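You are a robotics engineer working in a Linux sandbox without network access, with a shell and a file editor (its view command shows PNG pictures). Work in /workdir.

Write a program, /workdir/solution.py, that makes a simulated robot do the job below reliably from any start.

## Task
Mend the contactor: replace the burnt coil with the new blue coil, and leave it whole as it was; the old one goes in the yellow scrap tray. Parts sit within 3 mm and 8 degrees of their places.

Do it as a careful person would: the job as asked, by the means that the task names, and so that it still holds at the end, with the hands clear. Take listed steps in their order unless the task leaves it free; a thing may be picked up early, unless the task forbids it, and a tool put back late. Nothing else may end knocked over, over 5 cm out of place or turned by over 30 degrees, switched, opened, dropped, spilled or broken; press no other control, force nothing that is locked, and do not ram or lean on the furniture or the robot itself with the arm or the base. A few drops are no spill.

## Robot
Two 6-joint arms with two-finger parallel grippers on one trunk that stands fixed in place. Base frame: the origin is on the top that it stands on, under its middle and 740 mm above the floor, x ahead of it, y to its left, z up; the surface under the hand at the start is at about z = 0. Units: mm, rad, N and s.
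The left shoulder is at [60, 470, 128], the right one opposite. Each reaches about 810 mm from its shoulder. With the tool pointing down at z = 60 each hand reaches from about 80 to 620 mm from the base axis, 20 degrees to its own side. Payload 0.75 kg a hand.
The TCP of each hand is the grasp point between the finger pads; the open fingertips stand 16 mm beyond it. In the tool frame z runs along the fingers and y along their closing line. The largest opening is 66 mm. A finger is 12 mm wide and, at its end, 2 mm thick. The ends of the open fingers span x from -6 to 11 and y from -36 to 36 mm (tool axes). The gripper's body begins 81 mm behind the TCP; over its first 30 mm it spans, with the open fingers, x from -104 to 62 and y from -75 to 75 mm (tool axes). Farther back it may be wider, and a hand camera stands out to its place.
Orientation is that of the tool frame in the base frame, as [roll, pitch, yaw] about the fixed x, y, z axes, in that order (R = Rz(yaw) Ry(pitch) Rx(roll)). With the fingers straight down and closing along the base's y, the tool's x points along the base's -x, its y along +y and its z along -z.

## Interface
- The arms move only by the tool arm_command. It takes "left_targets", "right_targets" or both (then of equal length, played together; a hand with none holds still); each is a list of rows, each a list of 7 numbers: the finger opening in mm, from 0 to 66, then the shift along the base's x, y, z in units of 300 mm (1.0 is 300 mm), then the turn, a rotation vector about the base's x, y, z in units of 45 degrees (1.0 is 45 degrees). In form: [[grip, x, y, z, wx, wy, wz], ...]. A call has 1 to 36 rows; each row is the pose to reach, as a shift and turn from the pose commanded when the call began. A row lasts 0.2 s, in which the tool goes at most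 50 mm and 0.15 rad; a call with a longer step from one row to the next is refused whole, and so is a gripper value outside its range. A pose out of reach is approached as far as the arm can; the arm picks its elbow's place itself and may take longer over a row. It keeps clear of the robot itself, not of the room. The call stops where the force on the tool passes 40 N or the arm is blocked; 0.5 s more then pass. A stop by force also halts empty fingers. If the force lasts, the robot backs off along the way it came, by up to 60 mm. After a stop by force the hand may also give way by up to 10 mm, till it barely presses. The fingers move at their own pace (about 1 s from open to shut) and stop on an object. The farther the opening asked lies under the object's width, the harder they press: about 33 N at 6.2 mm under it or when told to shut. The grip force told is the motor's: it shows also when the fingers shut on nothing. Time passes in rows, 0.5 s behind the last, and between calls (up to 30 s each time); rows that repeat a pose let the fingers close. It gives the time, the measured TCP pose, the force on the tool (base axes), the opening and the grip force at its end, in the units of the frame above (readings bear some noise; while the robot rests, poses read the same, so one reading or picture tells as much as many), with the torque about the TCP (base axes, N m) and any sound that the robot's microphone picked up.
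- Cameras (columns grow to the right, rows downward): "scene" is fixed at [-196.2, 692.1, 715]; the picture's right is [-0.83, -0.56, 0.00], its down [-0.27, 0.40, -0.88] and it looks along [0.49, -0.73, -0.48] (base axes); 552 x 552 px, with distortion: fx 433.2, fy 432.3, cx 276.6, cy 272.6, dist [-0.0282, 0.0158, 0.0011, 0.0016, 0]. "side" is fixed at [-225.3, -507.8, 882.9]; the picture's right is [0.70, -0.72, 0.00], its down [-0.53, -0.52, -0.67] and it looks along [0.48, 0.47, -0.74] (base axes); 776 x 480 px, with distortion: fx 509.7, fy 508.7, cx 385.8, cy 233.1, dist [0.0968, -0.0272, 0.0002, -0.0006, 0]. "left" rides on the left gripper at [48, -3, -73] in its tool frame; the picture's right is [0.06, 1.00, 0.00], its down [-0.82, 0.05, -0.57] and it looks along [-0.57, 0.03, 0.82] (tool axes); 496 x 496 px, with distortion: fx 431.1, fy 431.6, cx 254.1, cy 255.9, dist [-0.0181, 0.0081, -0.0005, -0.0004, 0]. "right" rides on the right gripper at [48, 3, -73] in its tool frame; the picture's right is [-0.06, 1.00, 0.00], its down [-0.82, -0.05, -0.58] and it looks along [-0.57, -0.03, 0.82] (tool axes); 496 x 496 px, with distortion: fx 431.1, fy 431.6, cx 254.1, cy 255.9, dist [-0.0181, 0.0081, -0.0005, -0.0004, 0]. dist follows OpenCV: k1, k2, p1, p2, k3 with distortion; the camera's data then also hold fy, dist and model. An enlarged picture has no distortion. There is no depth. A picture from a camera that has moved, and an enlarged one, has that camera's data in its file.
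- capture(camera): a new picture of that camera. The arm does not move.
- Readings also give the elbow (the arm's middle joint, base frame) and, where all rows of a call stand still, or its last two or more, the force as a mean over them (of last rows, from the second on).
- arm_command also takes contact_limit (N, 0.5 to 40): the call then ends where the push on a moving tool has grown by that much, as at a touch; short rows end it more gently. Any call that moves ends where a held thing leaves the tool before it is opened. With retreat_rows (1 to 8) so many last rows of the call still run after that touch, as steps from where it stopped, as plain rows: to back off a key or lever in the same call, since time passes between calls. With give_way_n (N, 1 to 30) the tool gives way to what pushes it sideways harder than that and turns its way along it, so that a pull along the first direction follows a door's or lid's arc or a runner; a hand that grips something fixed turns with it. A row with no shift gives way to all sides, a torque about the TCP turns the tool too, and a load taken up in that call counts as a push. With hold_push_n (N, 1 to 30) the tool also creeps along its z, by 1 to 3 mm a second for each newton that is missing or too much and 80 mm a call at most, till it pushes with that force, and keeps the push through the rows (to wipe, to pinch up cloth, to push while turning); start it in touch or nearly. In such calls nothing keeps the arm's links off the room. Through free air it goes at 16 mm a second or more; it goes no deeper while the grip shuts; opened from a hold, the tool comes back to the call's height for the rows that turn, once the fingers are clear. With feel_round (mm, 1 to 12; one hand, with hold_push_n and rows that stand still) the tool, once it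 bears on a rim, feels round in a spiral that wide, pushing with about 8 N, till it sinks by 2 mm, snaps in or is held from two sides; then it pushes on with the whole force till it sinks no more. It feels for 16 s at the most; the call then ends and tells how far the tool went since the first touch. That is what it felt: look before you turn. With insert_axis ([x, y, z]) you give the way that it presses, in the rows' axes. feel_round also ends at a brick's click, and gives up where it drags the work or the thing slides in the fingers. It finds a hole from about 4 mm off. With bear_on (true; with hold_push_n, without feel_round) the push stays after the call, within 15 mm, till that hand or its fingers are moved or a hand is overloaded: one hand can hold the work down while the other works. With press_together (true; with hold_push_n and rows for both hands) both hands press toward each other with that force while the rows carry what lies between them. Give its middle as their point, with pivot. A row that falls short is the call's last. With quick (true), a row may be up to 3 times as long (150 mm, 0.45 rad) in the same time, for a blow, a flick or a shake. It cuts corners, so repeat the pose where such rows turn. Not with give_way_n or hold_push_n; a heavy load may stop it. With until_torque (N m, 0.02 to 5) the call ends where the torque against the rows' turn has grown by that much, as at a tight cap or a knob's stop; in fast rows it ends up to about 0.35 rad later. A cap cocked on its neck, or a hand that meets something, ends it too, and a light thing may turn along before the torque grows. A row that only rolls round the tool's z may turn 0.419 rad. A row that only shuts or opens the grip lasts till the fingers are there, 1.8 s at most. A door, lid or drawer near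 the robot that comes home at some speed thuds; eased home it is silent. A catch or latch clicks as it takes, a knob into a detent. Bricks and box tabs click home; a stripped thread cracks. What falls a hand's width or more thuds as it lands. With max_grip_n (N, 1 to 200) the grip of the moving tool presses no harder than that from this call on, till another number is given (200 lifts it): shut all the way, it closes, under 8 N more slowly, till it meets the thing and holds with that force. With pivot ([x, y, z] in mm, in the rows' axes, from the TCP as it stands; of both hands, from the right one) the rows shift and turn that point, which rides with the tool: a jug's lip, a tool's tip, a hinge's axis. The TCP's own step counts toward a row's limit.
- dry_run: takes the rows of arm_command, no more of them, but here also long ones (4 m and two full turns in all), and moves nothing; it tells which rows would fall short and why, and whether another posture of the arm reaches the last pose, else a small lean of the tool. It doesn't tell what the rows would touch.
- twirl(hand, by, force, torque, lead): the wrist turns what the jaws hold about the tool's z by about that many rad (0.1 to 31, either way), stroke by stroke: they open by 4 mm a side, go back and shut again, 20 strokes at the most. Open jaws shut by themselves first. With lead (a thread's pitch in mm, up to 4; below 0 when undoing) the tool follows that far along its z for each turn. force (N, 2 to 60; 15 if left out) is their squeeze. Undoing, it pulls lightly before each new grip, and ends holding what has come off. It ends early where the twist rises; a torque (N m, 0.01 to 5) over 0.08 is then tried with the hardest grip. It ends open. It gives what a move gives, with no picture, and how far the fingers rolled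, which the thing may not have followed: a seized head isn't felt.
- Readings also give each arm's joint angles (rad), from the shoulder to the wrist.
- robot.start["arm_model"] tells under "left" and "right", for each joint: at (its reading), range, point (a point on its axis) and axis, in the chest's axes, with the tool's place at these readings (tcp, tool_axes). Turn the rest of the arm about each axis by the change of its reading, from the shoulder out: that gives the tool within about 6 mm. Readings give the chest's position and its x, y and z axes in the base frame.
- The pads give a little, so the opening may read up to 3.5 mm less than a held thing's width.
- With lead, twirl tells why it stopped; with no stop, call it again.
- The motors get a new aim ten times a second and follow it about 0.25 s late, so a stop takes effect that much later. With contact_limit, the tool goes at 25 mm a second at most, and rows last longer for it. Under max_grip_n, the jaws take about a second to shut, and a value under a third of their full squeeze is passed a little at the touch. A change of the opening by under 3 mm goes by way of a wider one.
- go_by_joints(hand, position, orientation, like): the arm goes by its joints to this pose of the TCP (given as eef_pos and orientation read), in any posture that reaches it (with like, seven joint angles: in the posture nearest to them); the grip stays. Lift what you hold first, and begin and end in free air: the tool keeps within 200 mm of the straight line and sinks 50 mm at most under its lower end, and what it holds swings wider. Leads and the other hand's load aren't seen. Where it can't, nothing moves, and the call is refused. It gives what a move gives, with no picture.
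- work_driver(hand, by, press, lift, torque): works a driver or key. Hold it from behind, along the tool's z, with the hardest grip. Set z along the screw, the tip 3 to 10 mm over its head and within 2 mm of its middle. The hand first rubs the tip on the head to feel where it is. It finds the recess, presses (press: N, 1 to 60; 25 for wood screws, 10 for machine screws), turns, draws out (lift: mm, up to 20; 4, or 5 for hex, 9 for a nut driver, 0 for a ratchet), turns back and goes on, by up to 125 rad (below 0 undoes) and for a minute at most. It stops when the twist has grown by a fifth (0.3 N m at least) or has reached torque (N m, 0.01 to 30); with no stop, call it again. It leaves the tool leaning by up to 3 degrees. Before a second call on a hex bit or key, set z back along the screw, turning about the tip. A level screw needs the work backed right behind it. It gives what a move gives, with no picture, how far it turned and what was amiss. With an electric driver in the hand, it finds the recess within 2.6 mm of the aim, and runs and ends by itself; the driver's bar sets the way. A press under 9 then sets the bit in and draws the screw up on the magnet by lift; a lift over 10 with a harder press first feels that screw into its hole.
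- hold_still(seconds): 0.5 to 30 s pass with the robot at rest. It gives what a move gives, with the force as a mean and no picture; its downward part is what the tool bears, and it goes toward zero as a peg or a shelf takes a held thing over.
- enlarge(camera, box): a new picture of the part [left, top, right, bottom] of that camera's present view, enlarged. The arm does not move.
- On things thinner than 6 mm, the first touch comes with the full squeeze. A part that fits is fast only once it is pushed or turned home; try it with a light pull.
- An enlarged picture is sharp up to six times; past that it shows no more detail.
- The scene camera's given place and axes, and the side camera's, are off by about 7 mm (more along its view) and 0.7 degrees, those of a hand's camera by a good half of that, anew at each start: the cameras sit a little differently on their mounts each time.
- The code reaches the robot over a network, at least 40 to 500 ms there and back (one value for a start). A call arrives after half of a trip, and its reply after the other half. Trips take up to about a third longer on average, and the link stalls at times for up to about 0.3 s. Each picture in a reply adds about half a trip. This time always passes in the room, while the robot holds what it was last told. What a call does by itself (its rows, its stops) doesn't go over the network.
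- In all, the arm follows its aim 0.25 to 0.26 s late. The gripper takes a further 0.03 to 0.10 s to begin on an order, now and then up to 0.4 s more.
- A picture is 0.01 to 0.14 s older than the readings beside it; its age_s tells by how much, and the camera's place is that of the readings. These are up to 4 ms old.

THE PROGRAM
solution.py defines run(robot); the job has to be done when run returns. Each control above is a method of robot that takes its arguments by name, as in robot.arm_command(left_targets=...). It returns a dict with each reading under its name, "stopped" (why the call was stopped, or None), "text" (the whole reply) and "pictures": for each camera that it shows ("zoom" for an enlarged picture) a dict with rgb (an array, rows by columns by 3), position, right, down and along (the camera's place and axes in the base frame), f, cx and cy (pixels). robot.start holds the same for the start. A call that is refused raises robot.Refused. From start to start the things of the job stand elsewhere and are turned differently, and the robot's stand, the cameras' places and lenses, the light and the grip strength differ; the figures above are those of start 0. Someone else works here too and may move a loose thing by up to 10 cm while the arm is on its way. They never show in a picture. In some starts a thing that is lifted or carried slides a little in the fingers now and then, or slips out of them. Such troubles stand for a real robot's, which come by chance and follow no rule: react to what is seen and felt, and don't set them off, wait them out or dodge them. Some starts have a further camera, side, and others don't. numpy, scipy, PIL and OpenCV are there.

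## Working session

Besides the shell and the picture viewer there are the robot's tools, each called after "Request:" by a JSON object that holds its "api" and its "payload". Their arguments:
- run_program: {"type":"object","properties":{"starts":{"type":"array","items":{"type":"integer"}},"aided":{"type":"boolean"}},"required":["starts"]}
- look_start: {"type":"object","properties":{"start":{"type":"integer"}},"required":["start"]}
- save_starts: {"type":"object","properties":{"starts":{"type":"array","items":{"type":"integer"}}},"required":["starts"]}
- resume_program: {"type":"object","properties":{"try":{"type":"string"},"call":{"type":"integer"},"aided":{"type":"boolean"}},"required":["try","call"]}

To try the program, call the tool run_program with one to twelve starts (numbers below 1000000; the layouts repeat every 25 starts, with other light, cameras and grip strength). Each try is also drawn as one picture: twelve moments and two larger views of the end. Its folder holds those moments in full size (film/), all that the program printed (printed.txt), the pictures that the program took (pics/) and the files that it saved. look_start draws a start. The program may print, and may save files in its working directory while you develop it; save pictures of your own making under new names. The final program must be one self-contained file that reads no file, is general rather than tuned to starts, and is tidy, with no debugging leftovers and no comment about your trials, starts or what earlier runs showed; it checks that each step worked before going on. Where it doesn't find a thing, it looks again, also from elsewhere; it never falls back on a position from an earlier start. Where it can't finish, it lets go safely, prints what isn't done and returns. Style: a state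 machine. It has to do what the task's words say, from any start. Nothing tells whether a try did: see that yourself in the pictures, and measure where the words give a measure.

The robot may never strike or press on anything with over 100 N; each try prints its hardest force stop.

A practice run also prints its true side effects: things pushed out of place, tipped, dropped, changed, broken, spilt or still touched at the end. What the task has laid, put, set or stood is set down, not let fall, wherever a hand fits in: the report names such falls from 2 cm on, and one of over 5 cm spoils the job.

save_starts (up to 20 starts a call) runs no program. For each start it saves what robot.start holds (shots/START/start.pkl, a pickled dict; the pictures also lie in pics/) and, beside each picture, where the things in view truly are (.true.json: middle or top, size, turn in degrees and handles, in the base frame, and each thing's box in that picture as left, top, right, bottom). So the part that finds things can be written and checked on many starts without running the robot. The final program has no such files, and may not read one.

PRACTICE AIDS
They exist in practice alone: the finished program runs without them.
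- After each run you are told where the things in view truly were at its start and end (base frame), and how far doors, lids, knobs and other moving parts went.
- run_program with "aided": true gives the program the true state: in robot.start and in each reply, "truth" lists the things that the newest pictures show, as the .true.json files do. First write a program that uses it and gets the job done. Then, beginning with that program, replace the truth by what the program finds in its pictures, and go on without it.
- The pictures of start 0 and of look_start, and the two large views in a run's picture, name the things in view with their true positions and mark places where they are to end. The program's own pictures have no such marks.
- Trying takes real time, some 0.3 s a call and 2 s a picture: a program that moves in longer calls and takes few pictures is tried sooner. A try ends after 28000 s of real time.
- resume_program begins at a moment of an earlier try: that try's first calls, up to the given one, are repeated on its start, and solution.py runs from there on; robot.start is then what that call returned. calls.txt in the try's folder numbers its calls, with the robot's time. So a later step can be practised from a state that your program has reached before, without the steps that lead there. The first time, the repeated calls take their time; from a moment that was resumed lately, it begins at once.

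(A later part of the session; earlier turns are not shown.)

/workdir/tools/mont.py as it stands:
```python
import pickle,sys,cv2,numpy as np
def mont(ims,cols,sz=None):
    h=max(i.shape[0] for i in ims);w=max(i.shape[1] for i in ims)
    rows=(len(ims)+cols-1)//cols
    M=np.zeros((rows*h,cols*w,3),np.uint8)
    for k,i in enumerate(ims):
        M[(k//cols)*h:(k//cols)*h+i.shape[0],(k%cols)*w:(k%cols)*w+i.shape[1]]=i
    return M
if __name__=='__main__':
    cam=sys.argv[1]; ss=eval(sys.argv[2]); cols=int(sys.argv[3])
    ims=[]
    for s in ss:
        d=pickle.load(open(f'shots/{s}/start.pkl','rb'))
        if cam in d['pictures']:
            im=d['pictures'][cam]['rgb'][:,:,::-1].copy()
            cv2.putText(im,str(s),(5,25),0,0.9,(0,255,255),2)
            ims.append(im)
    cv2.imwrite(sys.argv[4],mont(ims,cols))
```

```bash
cd /workdir && cat dev/vis.py && cat dev/par.py
```

```text
# ---------------------------------------------------------------- shapes of the things

# Log brightness, log(red / green) and log(blue / green) of each material.
MATERIALS = {
    'bench': (4.8, -0.16, -0.12), 'steel': (4.9, 0.0, 0.0), 'black': (3.7, 0.0, 0.0),
    'core': (4.4, 0.0, 0.0), 'brass': (4.8, 0.3, -0.7), 'red': (4.3, 0.9, 0.0),
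    'white': (5.3, 0.0, -0.08), 'grey': (4.8, 0.0, 0.0), 'blue': (4.5, -0.55, 0.6),
    'burnt': (3.6, 0.05, 0.0), 'yellow': (4.8, 0.2, -1.3), 'shade': (3.6, 0.0, 0.0),
    'any': (np.nan, np.nan, np.nan),
}
SIDE_SHADING = 0.35


class Shape:
    """A rigid thing: boxes that hide what is behind them, and points along its edges."""

    def __init__(self):
        self.boxes = np.zeros((0, 6))
        self.colours = np.zeros((0, 3))
        self.discs = np.zeros(0, bool)
        self.points = np.zeros((0, 3))
        self.tangents = np.zeros((0, 3))

    def _edge(self, points, tangents):
        self.points = np.vstack([self.points, points])
        self.tangents = np.vstack([self.tangents, np.broadcast_to(tangents, points.shape)])

    def _solid(self, material, x, y, half_x, half_y, low, high, disc=False):
        self.boxes = np.vstack([self.boxes, [x - half_x, y - half_y, low, x + half_x, y + half_y, high]])
        self.colours = np.vstack([self.colours, MATERIALS[material]])
        self.discs = np.r_[self.discs, disc]

    def line(self, start, end, trim=1.0, pitch=2.5):
        start, end = np.array(start, float), np.array(end, float)
        length = norm(end - start)
        count = self.count(length - 2 * trim, pitch)
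        along = trim + (np.arange(count) + 0.5) / count * (length - 2 * trim)
        self._edge(start + along[:, None] * unit(end - start), unit(end - start))

    def count(self, length, pitch):
        return max(0, round(length / pitch))

    def box(self, material, x, y, half_x, half_y, low, high, edges='top', trim=1.0, pitch=2.5):
        self._solid(material, x, y, half_x, half_y, low, high)
        corners = [(x + i * half_x, y + j * half_y) for i, j in ((1, 1), (-1, 1), (-1, -1), (1, -1))]
        for here, there in zip(corners, corners[1:] + corners[:1]):
            if 'top' in edges:
                self.line((*here, high), (*there, high), trim, pitch)
            if 'foot' in edges:
                self.line((*here, low), (*there, low), trim, pitch)
            if 'upright' in edges:
                self.line((*here, low), (*here, high), 1.0, pitch)

    def disc(self, material, x, y, radius, low, high):
        self._solid(material, x, y, radius, radius, low, high, True)
        angle = np.arange(10) * math.pi / 5
        cos, sin, zero = np.cos(angle), np.sin(angle), np.zeros(10)
        self._edge(np.c_[x + radius * cos, y + radius * sin, zero + high], np.c_[-sin, cos, zero])

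    def joined(self, other, height):
        both = Shape()
        both.boxes = np.vstack([self.boxes, other.boxes + [0, 0, height] * 2])
        both.colours = np.vstack([self.colours, other.colours])
        both.discs = np.r_[self.discs, other.discs]
        both.points = np.vstack([self.points, other.points + [0, 0, height]])
        both.tangents = np.vstack([self.tangents, other.tangents])
        return both

    def cast(self, pose, origin, rays):
        """How far along each ray the shape is met, and its colour there."""
        origin = apply(inv(pose), origin)
        rays = rays @ pose[:3, :3]
        rays = np.where(abs(rays) < 1e-9, 1e-9, rays)[:, None]
        one, two = (self.boxes[:, :3] - origin) / rays, (self.boxes[:, 3:] - origin) / rays
        entries = np.minimum(one, two)
        near, far = entries.max(2), np.maximum(one, two).min(2)
        met = (near <= far) & (near > 0)
        if self.discs.any():
            boxes = self.boxes[self.discs]
            off = origin[:2] + near[:, self.discs, None] * rays[..., :2] - (boxes[:, :2] + boxes[:, 3:5]) / 2
            met[:, self.discs] &= np.linalg.norm(off, axis=2) < (boxes[:, 3] - boxes[:, 0]) / 2
        near = np.where(met, near, np.inf)
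        rows, first = np.arange(len(near)), near.argmin(1)
        face = unit(pose[:3, :3].T)[entries[rows, first].argmax(1)]
        colours = self.colours[first]
        colours[:, 0] -= SIDE_SHADING * (1 - abs(face[:, 2]))
        return near[rows, first], colours


# ---------------------------------------------------------------- fitting shapes to pictures

class View:
    """An undistorted picture, its camera's pose and the things known to be in the way."""

    def __init__(self, picture):
        self.focal = np.array([picture['f'], picture.get('fy', picture['f'])])
        self.centre = np.array([picture['cx'], picture['cy']])
        rgb = picture['rgb']
        self.size = np.array(rgb.shape[1::-1])
        if 'dist' in picture:
            lens = np.array([[self.focal[0], 0, self.centre[0]], [0, self.focal[1], self.centre[1]], [0, 0, 1]])
            maps = cv2.initUndistortRectifyMap(lens, np.array(picture['dist'], float), None, lens,
                                               rgb.shape[1::-1], cv2.CV_32FC1)
            rgb = cv2.remap(rgb, *maps, cv2.INTER_CUBIC, borderMode=cv2.BORDER_REPLICATE)
        self.rgb = rgb
        left, _, right = np.linalg.svd(np.array([picture['right'], picture['down'], picture['along']]).T)
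        self.pose = frame(left @ right, picture['position'])
        log = np.log(cv2.GaussianBlur(rgb.astype(np.float32), (0, 0), 0.7) + 12)
        self.colour = np.dstack([log.mean(2), log[..., 0] - log[..., 1], log[..., 2] - log[..., 1]])
        self.free = np.zeros(rgb.shape[:2], np.uint8)
        self.free[3:-3, 3:-3] = 1
        self._slopes = None

    @property
    def eye(self):
        return self.pose[:3, 3]

    def depth(self, points):
        return (np.asarray(points, float) - self.eye) @ self.pose[:3, 2]

    def project(self, points):
        local = apply(inv(self.pose), points)
        return local[..., :2] / np.maximum(local[..., 2:], 1e-3) * self.focal + self.centre

    def rays(self, pixels):
        flat = (np.asarray(pixels, float) - self.centre) / self.focal
        return np.concatenate([flat, np.ones_like(flat[..., :1])], -1) @ self.pose[:3, :3].T

    def on_plane(self, pixels, height):
        rays = self.rays(pixels)
        return self.eye + rays * (height - self.eye[2]) / rays[..., 2:]

    def sample(self, image, pixels, outside=0):
        pixels = np.atleast_2d(pixels).astype(np.float32)
        grid = pixels if pixels.ndim == 3 else pixels[:, None]
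        values = cv2.remap(image, grid[..., 0], grid[..., 1], cv2.INTER_LINEAR, borderValue=outside)
        return values if pixels.ndim == 3 else values[:, 0]

    def shows(self, pixels):
        return self.sample(self.free, pixels) > 0

    def slopes(self):
        """Colour gradients at half size, and where they count."""
        if self._slopes is None:
            half = cv2.GaussianBlur(self.colour, (0, 0), 1.2)[::2, ::2]
            self._slopes = [cv2.Sobel(half, cv2.CV_32F, *order, scale=0.3) for order in ((1, 0), (0, 1))]
        return self._slopes, self.free[::2, ::2]


class Edges:
    """The edge points of a shape that face a camera, with the contrast expected across each."""

    def __init__(self, view, shape, pose, others=(), most=900):
        points = apply(pose, shape.points)
        pixels = view.project(points)
        keep = (view.depth(points) > 12) & (abs(pixels - view.size / 2) < view.size / 2 + 60).all(1)
        index = np.flatnonzero(keep)
        scene = [item for item in ((shape, pose), *others) if len(item[0].boxes)]
        rays = points[index] - view.eye
        reach = self._meet(scene, view.eye, rays)[0]
        index = index[(1 - reach) * np.linalg.norm(rays, axis=1) < 0.5]
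        index = index[np.unique(np.linspace(0, len(index) - 1, min(most, len(index))).astype(int))]
        self.index, self.points, self.tangents = index, shape.points[index], shape.tangents[index]
        pixels, normals = self.place(view, pose)
        (_, ahead), (_, behind) = (self._meet(scene, view.eye, view.rays(pixels + side * normals))
                                   for side in (1.5, -1.5))
        step = np.nan_to_num(ahead - behind) if len(shape.boxes) else np.tile([1.0, 0, 0], (len(index), 1))
        self.sign = np.sign(step[:, 0]) * (abs(step[:, 0]) > 0.6)
        hue = np.linalg.norm(step[:, 1:], axis=1)
        self.hue = unit(step[:, 1:]) * (hue > 0.12)[:, None]
        self.vivid = hue > 0.45
        self.weight = np.where((self.sign != 0) | (hue > 0.12), 1.0, 0.5)

    @staticmethod
    def _meet(scene, eye, rays):
        reach, colours = np.full(len(rays), np.inf), np.tile(MATERIALS['bench'], (len(rays), 1))
        for shape, pose in scene:
            near, colour = shape.cast(pose, eye, rays)
            colours = np.where((near < reach)[:, None], colour, colours)
            reach = np.minimum(near, reach)
        return reach, colours

    def place(self, view, pose):
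        pixels = view.project(apply(pose, self.points))
        along = unit(view.project(apply(pose, self.points + 0.1 * self.tangents)) - pixels)
        return pixels, np.c_[-along[:, 1], along[:, 0]]

    def response(self, step):
        """How strongly colour steps (points x ... x 3) agree with each point's expected contrast."""
        def each(values):
            return values.reshape((-1,) + (1,) * (step.ndim - 2)).astype(np.float32)
        sign = each(self.sign)
        light = np.where(sign == 0, abs(step[..., 0]), np.maximum(sign * step[..., 0], 0))
        hue = np.maximum(each(self.hue[:, 0]) * step[..., 1] + each(self.hue[:, 1]) * step[..., 2], 0)
        return np.where(each(self.vivid) > 0, np.minimum(light, 2 * hue) + hue, light + 2 * hue)


class Fit:
    """A fitted pose, its covariance, and the share of the edges in view that the picture bears out."""

    def __init__(self, pose, cov, support, count):
        self.pose, self.cov, self.support, self.count = pose, cov, support, count


def slide(view, edges, poses, reach, margin=8):
    """Slides each of some nearly equal poses over the picture; gives (score, pose) at the best places."""
    (slope_x, slope_y), free = view.slopes()
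    pixels, normals = edges.place(view, poses[0])
    middle, reach = np.round(pixels / 2).astype(int), int(reach / 2)
    span = np.arange(-reach - margin, reach + margin + 1)
    rows = np.clip(middle[:, 1, None] + span, 0, free.shape[0] - 1)[:, :, None]
    cols = np.clip(middle[:, 0, None] + span, 0, free.shape[1] - 1)[:, None, :]
    across, down = slope_x[rows, cols], slope_y[rows, cols]
    nx, ny = normals.T.astype(np.float32)[:, :, None, None, None]
    strength = edges.response(nx * across + ny * down) - 0.7 * abs(ny * across - nx * down)[..., 0]
    strength = np.maximum(strength, 0)
    maps = np.where(free[rows, cols] > 0, strength / (strength + 0.15), 0.25).astype(np.float32)
    maps = np.array([cv2.dilate(one, np.ones((2, 2))) for one in maps]) * edges.weight[:, None, None]
    windows = np.lib.stride_tricks.sliding_window_view(maps.astype(np.float32), (2 * reach + 1,) * 2, (1, 2))
    found = []
    for pose in poses:
        points = apply(pose, edges.points)
        start = np.clip(np.round(view.project(points) / 2 + 0.5).astype(int) - middle + margin, 0, 2 * margin)
        total = windows[np.arange(len(start)), start[:, 1], start[:, 0]].sum(0) / edges.weight.sum()
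        row, col = np.unravel_index(total.argmax(), total.shape)
        centre = view.project(points.mean(0))
        old, new = unit(view.rays([centre, centre + 2 * (np.array([col, row]) - reach)]))
        swing = frame(turn(np.cross(old, new)), view.eye) @ frame(pos=-view.eye)
        found.append((float(total[row, col]), swing @ pose))
    return found


def refine(view, shape, pose, prior, cov, others=(), radii=(6, 4, 3, 2, 2)):
    """Pulls the shape's edges onto the nearest matching edges of the picture."""
    stiffness, support, count = np.linalg.inv(cov), 0.0, 0
    information = stiffness
    for stage, radius in enumerate(radii):
        if stage in (0, 2):
            edges = Edges(view, shape, pose, others)
        if len(edges.points) < 10:
            break
        pixels, normals = edges.place(view, pose)
        offsets, strength = edge_offsets(view, edges, pixels, normals, radius)
        seen = view.shows(pixels) * edges.weight
        points = apply(pose, edges.points)
        local = apply(inv(view.pose), points)
        pull = normals * view.focal / local[:, 2:]
        pull = np.c_[pull, -(pull * local[:, :2]).sum(1) / local[:, 2]] @ view.pose[:3, :3].T
        jacobian = np.c_[pull, np.cross(points - pose[:3, 3], pull)]
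        step, noise = np.zeros(6), 0.3 * radius
        for _ in range(4):
            misses = offsets - jacobian @ step
            weights = seen * strength / (1 + (misses / noise) ** 2) / (3 * noise) ** 2
            information = jacobian.T @ (weights[:, None] * jacobian) + stiffness
            step = np.linalg.solve(information, jacobian.T @ (weights * offsets) + stiffness @ gap(pose, prior))
        pose = nudge(pose, step)
        borne = (abs(offsets - jacobian @ step) < 1.2) * np.minimum(2 * strength, 1)
        support, count = float(seen @ borne / max(seen.sum(), 1)), int((seen > 0).sum())
    return Fit(pose, np.linalg.inv(information), support, count)


def edge_offsets(view, edges, pixels, normals, radius):
    """For each edge point: how far along its normal the likeliest edge lies, and how clear it is."""
    span = np.arange(-radius - 1.5, radius + 1.6, 0.5)
    along = np.c_[normals[:, 1], -normals[:, 0]]
    grid = pixels[:, None] + span[:, None] * normals[:, None]
    profile = sum(view.sample(view.colour, grid + side * along[:, None]) for side in (-1.2, 0, 1.2)) / 3
    strength = edges.response(profile[:, 4:] - profile[:, :-4]) * view.shows(grid)[:, 2:-2]
    before, here, after = strength[:, :-2], strength[:, 1:-1], strength[:, 2:]
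    peak = (here > before) & (here >= after) & (here > 0.02)
    offsets = span[3:-3] + 0.25 * (before - after) / np.minimum(before - 2 * here + after, -1e-6) * peak
    clear = peak * here / (here + 0.12)
    rows, best = np.arange(len(pixels)), (clear * np.exp(-(offsets / radius) ** 2)).argmax(1)
    return offsets[rows, best], clear[rows, best]


def locate(view, shape, prior, cov, others=(), tries=60):
    """The best fit of a shape round a pose that is known up to the covariance `cov`."""
    edges = Edges(view, shape, prior, others, most=320)
    if len(edges.points) < 10:
        return Fit(prior, cov, 0.0, 0)
    centre = edges.place(view, prior)[0].mean(0)
    poses, shifts = [prior], [0.0]
    for step in np.random.default_rng(0).multivariate_normal(np.zeros(6), cov, tries):
        pose = nudge(prior, step)
        moved = edges.place(view, pose)[0].mean(0)
        old, new = unit(view.rays([moved, centre]))
        poses.append(frame(turn(np.cross(old, new)), view.eye) @ frame(pos=-view.eye) @ pose)
        shifts.append(norm(moved - centre))
    found = slide(view, edges, poses, np.clip(1.3 * max(shifts), 6, 90))
    found.sort(key=lambda item: -item[0])
    fits = [refine(view, shape, pose, prior, cov, others) for _, pose in found[:4]]
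    return max(fits, key=lambda fit: fit.support * fit.count)

PAR=dict(plx=75,ply=49,plz=3,sx=67,sy=41,sr=4,sz=4.5,bx=52,by=38,p0=43,p1=52,py=27,slot=7,slotz=70,ptop=88,ch=1.5,
 cx=8.5,cy=9,cz=55,o0=30,o1=40,tc=30,tx=7,ty=33,tw=4.5,tz=21,tsr=3.5,tsz=23,
 vx=56,vy=27,vz=10,lip=53,vc=27,vl=7,vw=1.3,v0=13.5,vp=5,
 ax=42,ay=16,a0=10,a1=22,tabx=51,taby=6,tabz=18,ix=40,iy=9,bc=27,bw=5,bl=15,bz=23,ry=11,rr=3,
 rhx=9.5,rhy=9.5,rsx=18,rsr=3,rx=26,ryy=18,
 kx=25,ky=22,fl=2.5,wx=23.5,wy=20.5,khx=9.5,khy=9.5,px=19,pyy=17,pw=4,pl=3)
def build(q):
    q=type('Q',(),q); M={}
    m=Shape(); m.box('steel',0,0,q.plx,q.ply,0,q.plz,'top',5,4); m.box('black',0,0,q.bx,q.by,q.plz,20,'top foot',3,4)
    for g in (-1,1):
        c,w=g*(q.p0+q.p1)/2,(q.p1-q.p0)/2
        m.box('black',c,0,w,q.py,20,q.slotz,'upright',pitch=4)
        for k in (-1,1): m.line((c+k*w,-q.slot,q.slotz),(c+k*w,q.slot,q.slotz))
        m.box('black',g*(q.o0+q.o1)/2,0,(q.o1-q.o0)/2,q.cy,20,q.cz-0.2,'')
        m.box('core',g*(q.o0+q.o1)/2,0,(q.o1-q.o0)/2,q.cy,q.cz-0.2,q.cz)
        for k in (-1,1):
            m.box('black',c,k*(q.py+q.slot)/2,w,(q.py-q.slot)/2,q.slotz,q.ptop,'upright top')
            m.disc('any',g*q.sx,k*q.sy,q.sr,q.plz,q.sz)
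        for k in (-1,0,1): m.box('brass',k*q.tc,g*q.ty,q.tx,q.tw,20,q.tz,pitch=2)
    m.box('black',0,0,q.cx,q.cy,20,q.cz-0.2,''); m.box('core',0,0,q.cx,q.cy,q.cz-0.2,q.cz); M['frame']=m
    m=Shape(); m.box('grey',0,0,q.vx,q.vy,q.vz,24,'top foot',3)
    for g in (-1,1):
        m.box('grey',g*(q.vx+q.lip)/2,0,(q.vx-q.lip)/2,q.vy,0,q.vz,'foot')
        for k in (-1,0,1):
            for j in range(3): m.box('shade',k*q.vc,g*(q.v0+j*q.vp),q.vl,q.vw,23.9,24.02,trim=0.5,pitch=3)
    M['cover']=m
    m=Shape(); m.box('red',0,0,q.ax,q.ay,q.a0,q.a1,'top foot',3); m.box('black',0,0,q.ix,q.iy,0,q.a0,'foot')
    for g in (-1,1): m.box('red',g*(q.ax+q.tabx)/2,0,(q.tabx-q.ax)/2,q.taby,q.a0,q.tabz,'top foot')
    for k in (-1,0,1):
        m.box('brass',k*q.bc,0,q.bw,q.bl,q.a1,q.bz)
        for g in (-1,1): m.disc('steel',k*q.bc,g*q.ry,q.rr,q.bz,24)
    M['arm']=m
    m=Shape(); m.box('white',0,0,q.rx,q.ryy,0,9,'top foot',4); m.box('shade',0,0,q.rhx,q.rhy,8.9,9.02,pitch=2)
    for g in (-1,1): m.disc('shade',g*q.rsx,0,q.rsr,8.9,9.02)
    M['ret']=m
    for name,mat,pad in (('coil','burnt','steel'),('new','blue','brass')):
        m=Shape(); m.box(mat,0,0,q.kx,q.ky,26-q.fl,26,'top',4); m.box(mat,0,0,q.kx,q.ky,0,q.fl,'foot',4); m.box(mat,0,0,q.wx,q.wy,q.fl,26-q.fl,'')
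        m.box('any',0,0,q.khx,q.khy,25.9,26.02,pitch=2)
        for g in (-1,1): m.box(pad,g*q.px,-g*q.pyy,q.pw,q.pl,26,26.2,trim=0.7,pitch=1.5)
        M[name]=m
    return M
```

```bash
cd /workdir && cat dev/base.py && cat dev/e2.py && cat tools/draw.py tools/fing.py tools/kin.py tools/tags.py tools/m2.py
```

```text
import numpy as np, cv2, pickle, time
from scipy.spatial.transform import Rotation as Rot
np.set_printoptions(precision=2,suppress=True,linewidth=200)
LOG=[]
def pose(r,h):
    T=np.eye(4); T[:3,:3]=Rot.from_euler('xyz',r[h+'_orientation']).as_matrix(); T[:3,3]=r[h+'_eef_pos']; return T
def down(yaw,p):
    # yaw: direction in which the camera looks (tool -x)
    T=np.eye(4); c,s=np.cos(yaw),np.sin(yaw)
    T[:3,:3]=np.array([[-c,-s,0],[-s,c,0],[0,0,-1]]).T; T[:3,3]=p; return T
class Dev:
    def __init__(s,robot):
        s.robot=robot; s.r=robot.start; s.grip={'left':66,'right':66}
        s.cmd={h:pose(s.r,h) for h in ('left','right')}
    def log(s,kind,r,**kw):
        d={k:v for k,v in r.items() if k!='pictures'}
        d['kind']=kind; d.update(kw); d['cmd']={h:c.copy() for h,c in s.cmd.items()}
        LOG.append(d)
    def rel(s,h,dp,dr,grip=None,step=30,hold=0,**kw):
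        if grip is not None: s.grip[h]=grip
        n=int(max(1,np.ceil(np.linalg.norm(dp)/step),np.ceil(np.linalg.norm(dr)/0.13)))
        rows=[[float(s.grip[h])]+list(np.array(dp)*k/n/300)+list(np.array(dr)*k/n/(np.pi/4)) for k in range(1,n+1)]
        rows+= [rows[-1]]*hold
        r=s.robot.arm_command(**{h+'_targets':[[float(v) for v in x] for x in rows]},**kw)
        s.cmd[h][:3,3]+=dp; s.cmd[h][:3,:3]=Rot.from_rotvec(dr).as_matrix()@s.cmd[h][:3,:3]
        s.r=r; s.log('move',r,h=h,dp=np.array(dp),dr=np.array(dr)); 
        if r['stopped']: print('STOP',r['stopped'])
        return r
    def err(s,h,T):
        M=pose(s.r,h); return T[:3,3]-M[:3,3], Rot.from_matrix(T[:3,:3]@M[:3,:3].T).as_rotvec()
    def go(s,h,T,it=1,**kw):
        for i in range(it):
            dp,dr=s.err(h,T); s.rel(h,dp,dr,**kw)
            dp,dr=s.err(h,T)
    def cap(s,cam,tag=''):
        r=s.robot.capture(camera=cam); s.log('cap',s.r,pic=r['pictures'][cam],cam=cam,tag=tag,truth=r.get('truth')); return r
    def zoom(s,cam,box,tag=''):
        r=s.robot.enlarge(camera=cam,box=[int(b) for b in box]); s.log('cap',s.r,pic=r['pictures']['zoom'],cam=cam,tag=tag,box=box,truth=r.get('truth')); return r
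    def save(s): pickle.dump(LOG,open('log.pkl','wb'))
def proj(p,P):
    d=np.array(P,float)-p['position']
    z=d@p['along']; return np.array([p['cx']+p['f']*(d@p['right'])/z,p['cy']+p['f']*(d@p['down'])/z])
def lookat(h,C,P,up=(0,0,1)):
    # tool pose whose camera sits at C and looks at P; image down = up-ish
    a=np.array(P,float)-C; a/=np.linalg.norm(a)
    dn=np.array(up,float)-a*(a@np.array(up,float)); dn/=np.linalg.norm(dn)
    r=np.cross(dn,a); Rc=np.array([r,dn,a]).T
    Rtc=np.array([[0,1,0],[-0.82,0,-0.572],[-0.572,0,0.82]]).T
    u,_,v=np.linalg.svd(Rc@Rtc.T); R=u@v
    T=np.eye(4); T[:3,:3]=R; T[:3,3]=np.array(C)-R@np.array([48,0,-73]); return T
def run(robot):
    d=Dev(robot); h='right'; Y=np.pi/2; X=248.0
    def fixed(tag,P=(250,-70,45),w=45):
        for cam in ('scene','side'):
            u=proj(robot.start['pictures'][cam],P); a=1 if cam=='scene' else 1.6
            d.zoom(cam,[u[0]-w*a,u[1]-w,u[0]+w*a,u[1]+w],tag)
    def stage(tag):
        d.go(h,down(Y,[X,-150,200])); d.cap(h,tag+'A')
        d.zoom(h,[130,0,400,270],tag+'Az')
        d.go(h,down(Y,[X,-110,160]),it=2); d.cap(h,tag+'B')
        d.cap('left',tag+'L'); d.zoom('left',[128,128,368,368],tag+'Lz')
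    d.go('left',down(0,[250,300,250]))
    d.go('left',lookat('left',np.array([110.,110,170]),[250,-70,50]),it=2)
    d.go(h,down(Y,[X,-200,250]))
    for name,zg,zb,park in (('cover',99,78,(330,-390)),('arm',82,60,(380,-270)),('ret',65,46,(290,-260)),('coil',46,20,(130,-291))):
        stage(name)
        d.go(h,down(Y,[X,-70,140]),it=2); d.cap(h,name+'C')
        d.go(h,down(Y,[X,-70,zg+15]),it=2)
        d.go(h,down(Y,[X,-70,zg]),it=3); d.cap(h,name+'open')
        d.rel(h,np.zeros(3),np.zeros(3),grip=0,hold=2); print(name,d.r['right_eef_pos'],d.r['right_opening'],d.r['right_grip_force'],d.r['right_ft_force'])
        d.cap(h,name+'shut'); d.zoom('left',[128,100,368,340],name+'shutL')
        d.rel(h,np.array([0,0,25.]),np.zeros(3),step=5); print('   ',d.r['right_eef_pos'],d.r['right_opening'],d.r['right_ft_force'])
        d.cap(h,name+'up1');d.zoom('left',[128,100,368,340],name+'up1L')
        d.go(h,down(Y,[X,-70,150]),step=10)
        d.cap(h,name+'up2'); d.cap('left',name+'up2L')
        d.go(h,down(Y,[X,-120,170]),step=15); d.cap(h,name+'up3')
        d.go(h,down(Y,[*park,170]),step=25)
        d.go(h,down(Y,[*park,zg-zb+20]),it=2)
        d.rel(h,np.array([0,0,-35.]),np.zeros(3),step=5,contact_limit=5); print('   ',d.r['right_eef_pos'],d.r['right_opening'],d.r['right_ft_force'])
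        d.rel(h,np.zeros(3),np.zeros(3),grip=66)
        d.go(h,down(Y,[*park,80])); d.cap(h,name+'park')
        d.go(h,down(Y,[park[0],park[1]-40,140])); d.cap(h,name+'park2')
        d.go(h,down(Y,[park[0],park[1]-20,200]))
        fixed(name+'gone')
        d.save()
    stage('empty')
    d.go(h,down(Y,[X,-70,140]),it=2); d.cap(h,'emptyC')
    d.save()
import numpy as np,cv2
def draw(V,v,items,s=1.4,gam=0.6,col=(0,255,0),text=None):
    im=cv2.resize((255*(v.rgb[:,:,::-1]/255.)**gam).astype(np.uint8),None,fx=s,fy=s,interpolation=cv2.INTER_CUBIC)
    for i,(m,T) in enumerate(items):
        e=V.Edges(v,m,T,items[:i]+items[i+1:],most=2000)
        if not len(e.points): continue
        ok=v.shows(e.place(v,T)[0])
        a=v.project(V.apply(T,e.points-0.6*e.tangents))[ok]; b=v.project(V.apply(T,e.points+0.6*e.tangents))[ok]
        for x,y in zip(a,b): cv2.line(im,tuple((((x+.5)*s-.5)*16).astype(int).tolist()),tuple((((y+.5)*s-.5)*16).astype(int).tolist()),col if i%2==0 else (255,0,255),1,cv2.LINE_AA,4)
    if text: cv2.putText(im,text,(5,im.shape[0]-8),0,0.5,(0,255,255),1,cv2.LINE_AA)
    return im
import sys,pickle,time,re; sys.path[:0]=['/workdir/dev','/workdir/tools']
import V; from V import *; from mont import mont; from draw import draw
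from scipy.optimize import least_squares
np.set_printoptions(precision=2,suppress=True,linewidth=200)
def pose(r,h): return frame(Rotation.from_euler('xyz',r[h+'_orientation']).as_matrix(),r[h+'_eef_pos'])
L=pickle.load(open('runs/007_start20/log.pkl','rb'))
D={4:[[(124,173),(133,208),(47,496),(0,217)],[(406,157),(400,193),(496,407),(496,172)]],
8:[[(188,170),(193,205),(130,496),(0,243)],[(342,161),(339,196),(454,496),(496,210)]],
12:[[(254,166),(257,199),(230,496),(76,256)],[(274,164),(273,198),(325,496),(473,238)]]}
def pts(x,w,g):
    A=np.array([x[0],x[1],16]);B=np.array([x[2],x[3],x[4]]);I=np.array([x[5],x[6],-50]);O=np.array([x[7],x[8],-15])
    return [(p+[0,w/2,0])*[1,g,1] for p in (A,B,I,O)]
vs={i:View(L[i]['pic']) for i in D}
def res(x):
    r=[]
    for i in D:
        v=vs[i];T=pose(L[i],'right')@nudge(np.eye(4),x[9:15]); w=L[i]['right_opening']
        for g,o in zip((-1,1),D[i]):
            A,B,I,O=[v.project(apply(T,p)) for p in pts(x,w,g)]; o=np.array(o,float)
            cr=lambda a,b:a[0]*b[1]-a[1]*b[0]
            r+=[*(A-o[0]),*(B-o[1]),cr(unit(I-B),o[2]-B),cr(unit(O-A),o[3]-A)]
    return np.r_[r,x[9:12]/4,x[12:15]/.007]
s=least_squares(res,[5,0,-5,0,16,-15,0,15,10,0,0,0,0,0,0]); x=s.x; print(x,np.sqrt(np.mean(s.fun**2)))
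print(inv(pose(L[4],'right'))@vs[4].pose)
def shape(x,w):
    m=Shape()
    for g in (-1,1):
        A,B,I,O=pts(x,w,g); ch=[O,A,B,I]
        if g>0: ch=ch[::-1]
        for a,b,n in zip(ch,ch[1:],(30,12,30)):
            t=np.linspace(.06,.94,n) if n==12 else np.linspace(.02,.98,n); m._edge(a+t[:,None]*(b-a),unit(b-a)*SG)
    return m
SG=-1
obs=[]
for s in range(25):
    d=pickle.load(open(f'shots/{s}/start.pkl','rb'))
    for h in ('left','right'): obs.append([[(View(d['pictures'][h]),pose(d,h),d[h+'_opening'])],None,(s,h)])
for s in (14,20,7,1):
    L=pickle.load(open(f'runs/007_start{s}/log.pkl','rb'))
    obs.append([[(View(l['pic']),pose(l,'right'),l['right_opening']) for l in L if l.get('tag')=='fing'],None,(s,'R')])
x=x[:9]
for o in obs:
    v,T,w=o[0][0]; lv=lever(T[:3,3]-v.eye); cov=lv@spread(4,.5*DEG)@lv.T
    f=locate(v,shape(x,w),T,cov); o[1]=gap(np.eye(4),inv(T)@f.pose); o.append(f.support)
print(np.array([o[3] for o in obs]))
good=[o for o in obs if o[3]>0.5]
for rad in (5,3,2,2):
    C=[]
    for k,o in enumerate(good):
        for v,T,w in o[0]:
            P=T@nudge(np.eye(4),o[1]); e=Edges(v,shape(x,w),P); px,nr=e.place(v,P); off,st=edge_offsets(v,e,px,nr,rad)
            C.append((k,v,T,w,e.index,px+off[:,None]*nr,nr,np.sqrt(st*v.shows(px)/(1+(off/rad*2)**2))))
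    def rk(x,d,k):
        r=[((v.project(apply(T@nudge(np.eye(4),d),shape(x,w).points[ix]))-q)*n).sum(1)*wt for kk,v,T,w,ix,q,n,wt in C if kk==k]
        v,T,w=good[k][0][0]; E=inv(T)@v.pose; c=gap(E,inv(nudge(np.eye(4),d))@E)
        return np.r_[np.concatenate(r),c[:3]/2.5*1.5,c[3:]/.005*1.5]
    H=np.eye(9)*1e-4;g=np.zeros(9);keep=[]
    for k,o in enumerate(good):
        r=rk(x,o[1],k); Jx=np.array([(rk(x+e*1e-3,o[1],k)-r)/1e-3 for e in np.eye(9)]).T; J=np.array([(rk(x,o[1]+e*1e-5,k)-r)/1e-5 for e in np.eye(6)]).T
        A=np.linalg.inv(J.T@J);B=Jx.T@J; H+=Jx.T@Jx-B@A@B.T; g+=-(Jx.T@r-B@A@J.T@r); keep.append((A,B,J.T@r))
    dx=np.linalg.solve(H,g); x=x+dx
    for o,(A,B,jr) in zip(good,keep): o[1]=o[1]-A@(jr+B.T@dx)
    print(x,np.sqrt(np.mean(r**2)))
cs=[]
for o in good:
    v,T,w=o[0][0]; E=inv(T)@v.pose; c=gap(E,inv(nudge(np.eye(4),o[1]))@E); cs.append(np.r_[E[:3,:3].T@c[:3],c[3:]/DEG])
    if o[2][0] in (14,20,7,1,0) : print(o[2],o[1][:3],o[1][3:]/DEG)
cs=np.array(cs); print(cs.mean(0),cs.std(0),abs(cs).max(0))
cv2.imwrite('view/a.png',mont([draw(V,v,[(shape(x,w),T@nudge(np.eye(4),o[1]))],1) for o in (good[3],good[-2]) for v,T,w in o[0]],3))
import sys,pickle,time,re; sys.path[:0]=['/workdir/dev','/workdir/tools']
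import V; from V import *; from mont import mont; from draw import draw
np.set_printoptions(precision=2,suppress=True,linewidth=200)
def pose(r,h): return frame(Rotation.from_euler('xyz',r[h+'_orientation']).as_matrix(),r[h+'_eef_pos'])
P=pickle.load(open('dev/P.pkl','rb')); M=build(P)
SEAT=dict(frame=0,coil=20,ret=46,arm=60,cover=78); m=M['frame']
for k in list(SEAT)[1:]: m=m.joined(M[k],SEAT[k])
def fing(w):
    s=Shape()
    for g in (-1,1):
        ch=[(np.array(p)+[0,w/2,0])*[1,g,1] for p in ((15,15.5,-15),(9.3,.1,16),(-.9,0,15.8),(-25,6.7,-50))]
        if g<0: ch=ch[::-1]
        for a,b in zip(ch,ch[1:]): s.line(a,b,0.6,1)
    return s
out={}
for s in (14,20,7,1):
    L=pickle.load(open(f'runs/007_start{s}/log.pkl','rb')); d=pickle.load(open(f'shots/{s}/start.pkl','rb'))
    C=L[0]['C']; W=level(C[0],C[1],0,-np.pi/2); E={}
    for h in ('right','left'):
        v=View(d['pictures'][h]); T=pose(d,h); lv=lever(T[:3,3]-v.eye)
        f=locate(v,fing(66),T,lv@spread(4,.25*DEG)@lv.T); E[h]=inv(f.pose)@v.pose; print(s,h,f.support,f.count,gap(np.eye(4),inv(T)@f.pose)[:3])
    out[s]=[]
    for l in L:
        if l.get('tag')!='kin': continue
        h=l['cam']; v=View(l['pic']); T=pose(l,h); v.pose=T@E[h]
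        lv=lever(W[:3,3]-v.eye); f=locate(v,m,W,lv@spread(7,2.5*DEG)@lv.T)
        true=W@inv(f.pose)@T; g=gap(T,true)
        print(h[0],T[:3,3].round(),g[:3],g[3:]/DEG,round(f.support,2),f.count)
        out[s].append(dict(h=h,read=T,true=true,q=np.array(l[h+'_joint angles']),cov=f.cov,W=W,sup=f.support,F=l[h+'_ft_force'],am=d['arm_model'][h],cmd=l['cmd'][h]))
pickle.dump(out,open('dev/kin.pkl','wb'))
import pickle,sys,cv2,re,numpy as np
sys.path.insert(0,'/workdir/tools')
from mont import mont
L=pickle.load(open(sys.argv[1]+'/log.pkl','rb'))
ims=[]
for i,l in enumerate(L):
    if l['kind']=='cap' and re.fullmatch(sys.argv[2],l['tag']):
        im=l['pic']['rgb'][:,:,::-1].copy()
        if len(sys.argv)>4: im=(255*(im/255.)**float(sys.argv[4])).astype(np.uint8)
        cv2.putText(im,f"{i} {l['tag']}",(5,20),0,0.6,(0,255,255),2); ims.append(im)
cv2.imwrite('/workdir/view/a.png',mont(ims,int(sys.argv[3])))
import sys,cv2,glob
sys.path.insert(0,'/workdir/tools')
from mont import mont
out=sys.argv[1]; cols=int(sys.argv[2])
ims=[]
for f in sys.argv[3:]:
    im=cv2.imread(f); cv2.putText(im,f.split('/')[-1][:-4],(5,20),0,0.6,(0,255,255),2); ims.append(im)
cv2.imwrite(out,mont(ims,cols))
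```

```bash
cd /workdir && python tools/tags.py runs/006_start0 '(cover|arm|ret|coil)(C|open|shut|up1|up2)' 5 0.7; ls runs/006_start0 runs/006_start0/film; cat runs/006_start0/printed.txt; cat runs/006_start0/calls.txt | head -20
```

```text
runs/006_start0:
calls.txt
film
film.png
log.pkl
pics
printed.txt
solution.py

runs/006_start0/film:
00_0s.png
01_11s.png
02_22s.png
03_41s.png
04_52s.png
05_64s.png
06_75s.png
07_85s.png
08_97s.png
09_116s.png
10_131s.png
11_140s.png
cover [248.0, -70.0, 95.4] 53.1 32.3 [0.8, 2.6, 2.9]
    [246.2, -72.2, 107.7] 53.1 [0.3, 1.3, -3.5]
STOP stopped in row 7 (right hand): the force on the tool changed by as much as was asked; the commanded pose now lies on the row's line, as far along as the tool got
    [331.3, -389.0, 16.6] 53.1 [-0.7, -0.4, 1.1]
arm [247.5, -70.3, 79.5] 31.3 33.2 [-0.8, -0.2, 0.4]
    [247.4, -71.7, 90.6] 31.3 [1.8, 4.0, -6.4]
STOP stopped in row 7 (right hand): the force on the tool changed by as much as was asked; the commanded pose now lies on the row's line, as far along as the tool got
    [380.1, -269.0, 18.5] 31.3 [0.7, 0.3, 1.7]
ret [247.4, -69.9, 64.0] 34.9 33.0 [-0.5, -1.1, 4.8]
    [246.5, -71.9, 74.7] 34.9 [0.4, 1.1, -3.5]
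STOP stopped in row 7 (right hand): the force on the tool changed by as much as was asked; the commanded pose now lies on the row's line, as far along as the tool got
    [289.7, -259.5, 17.0] 34.9 [0.5, 0.9, 1.5]
coil [247.9, -70.6, 44.4] 43.5 32.6 [-2.2, -2.3, 2.5]
    [247.7, -71.0, 53.9] 43.5 [2.4, 4.8, -6.5]
STOP stopped in row 6 (right hand): the force on the tool changed by as much as was asked; the commanded pose now lies on the row's line, as far along as the tool got
    [131.0, -289.9, 27.3] 43.5 [0.2, 0.0, 2.2]
STOP stopped in row 3 (right hand): the arm was blocked (upper arm on something outside); the commanded pose is now the measured one
1 2.0 s arm_command
2 4.6 s arm_command
3 5.4 s arm_command
4 8.6 s arm_command
5 9.8 s arm_command
6 9.9 s capture
7 10.1 s enlarge
8 11.2 s arm_command
9 12.0 s arm_command
10 12.1 s capture
11 12.2 s capture
12 12.4 s enlarge
13 13.4 s arm_command
14 14.4 s arm_command
15 14.5 s capture
16 15.4 s arm_command
17 16.2 s arm_command
18 17.0 s arm_command
19 17.8 s arm_command
20 18.6 s arm_command
```

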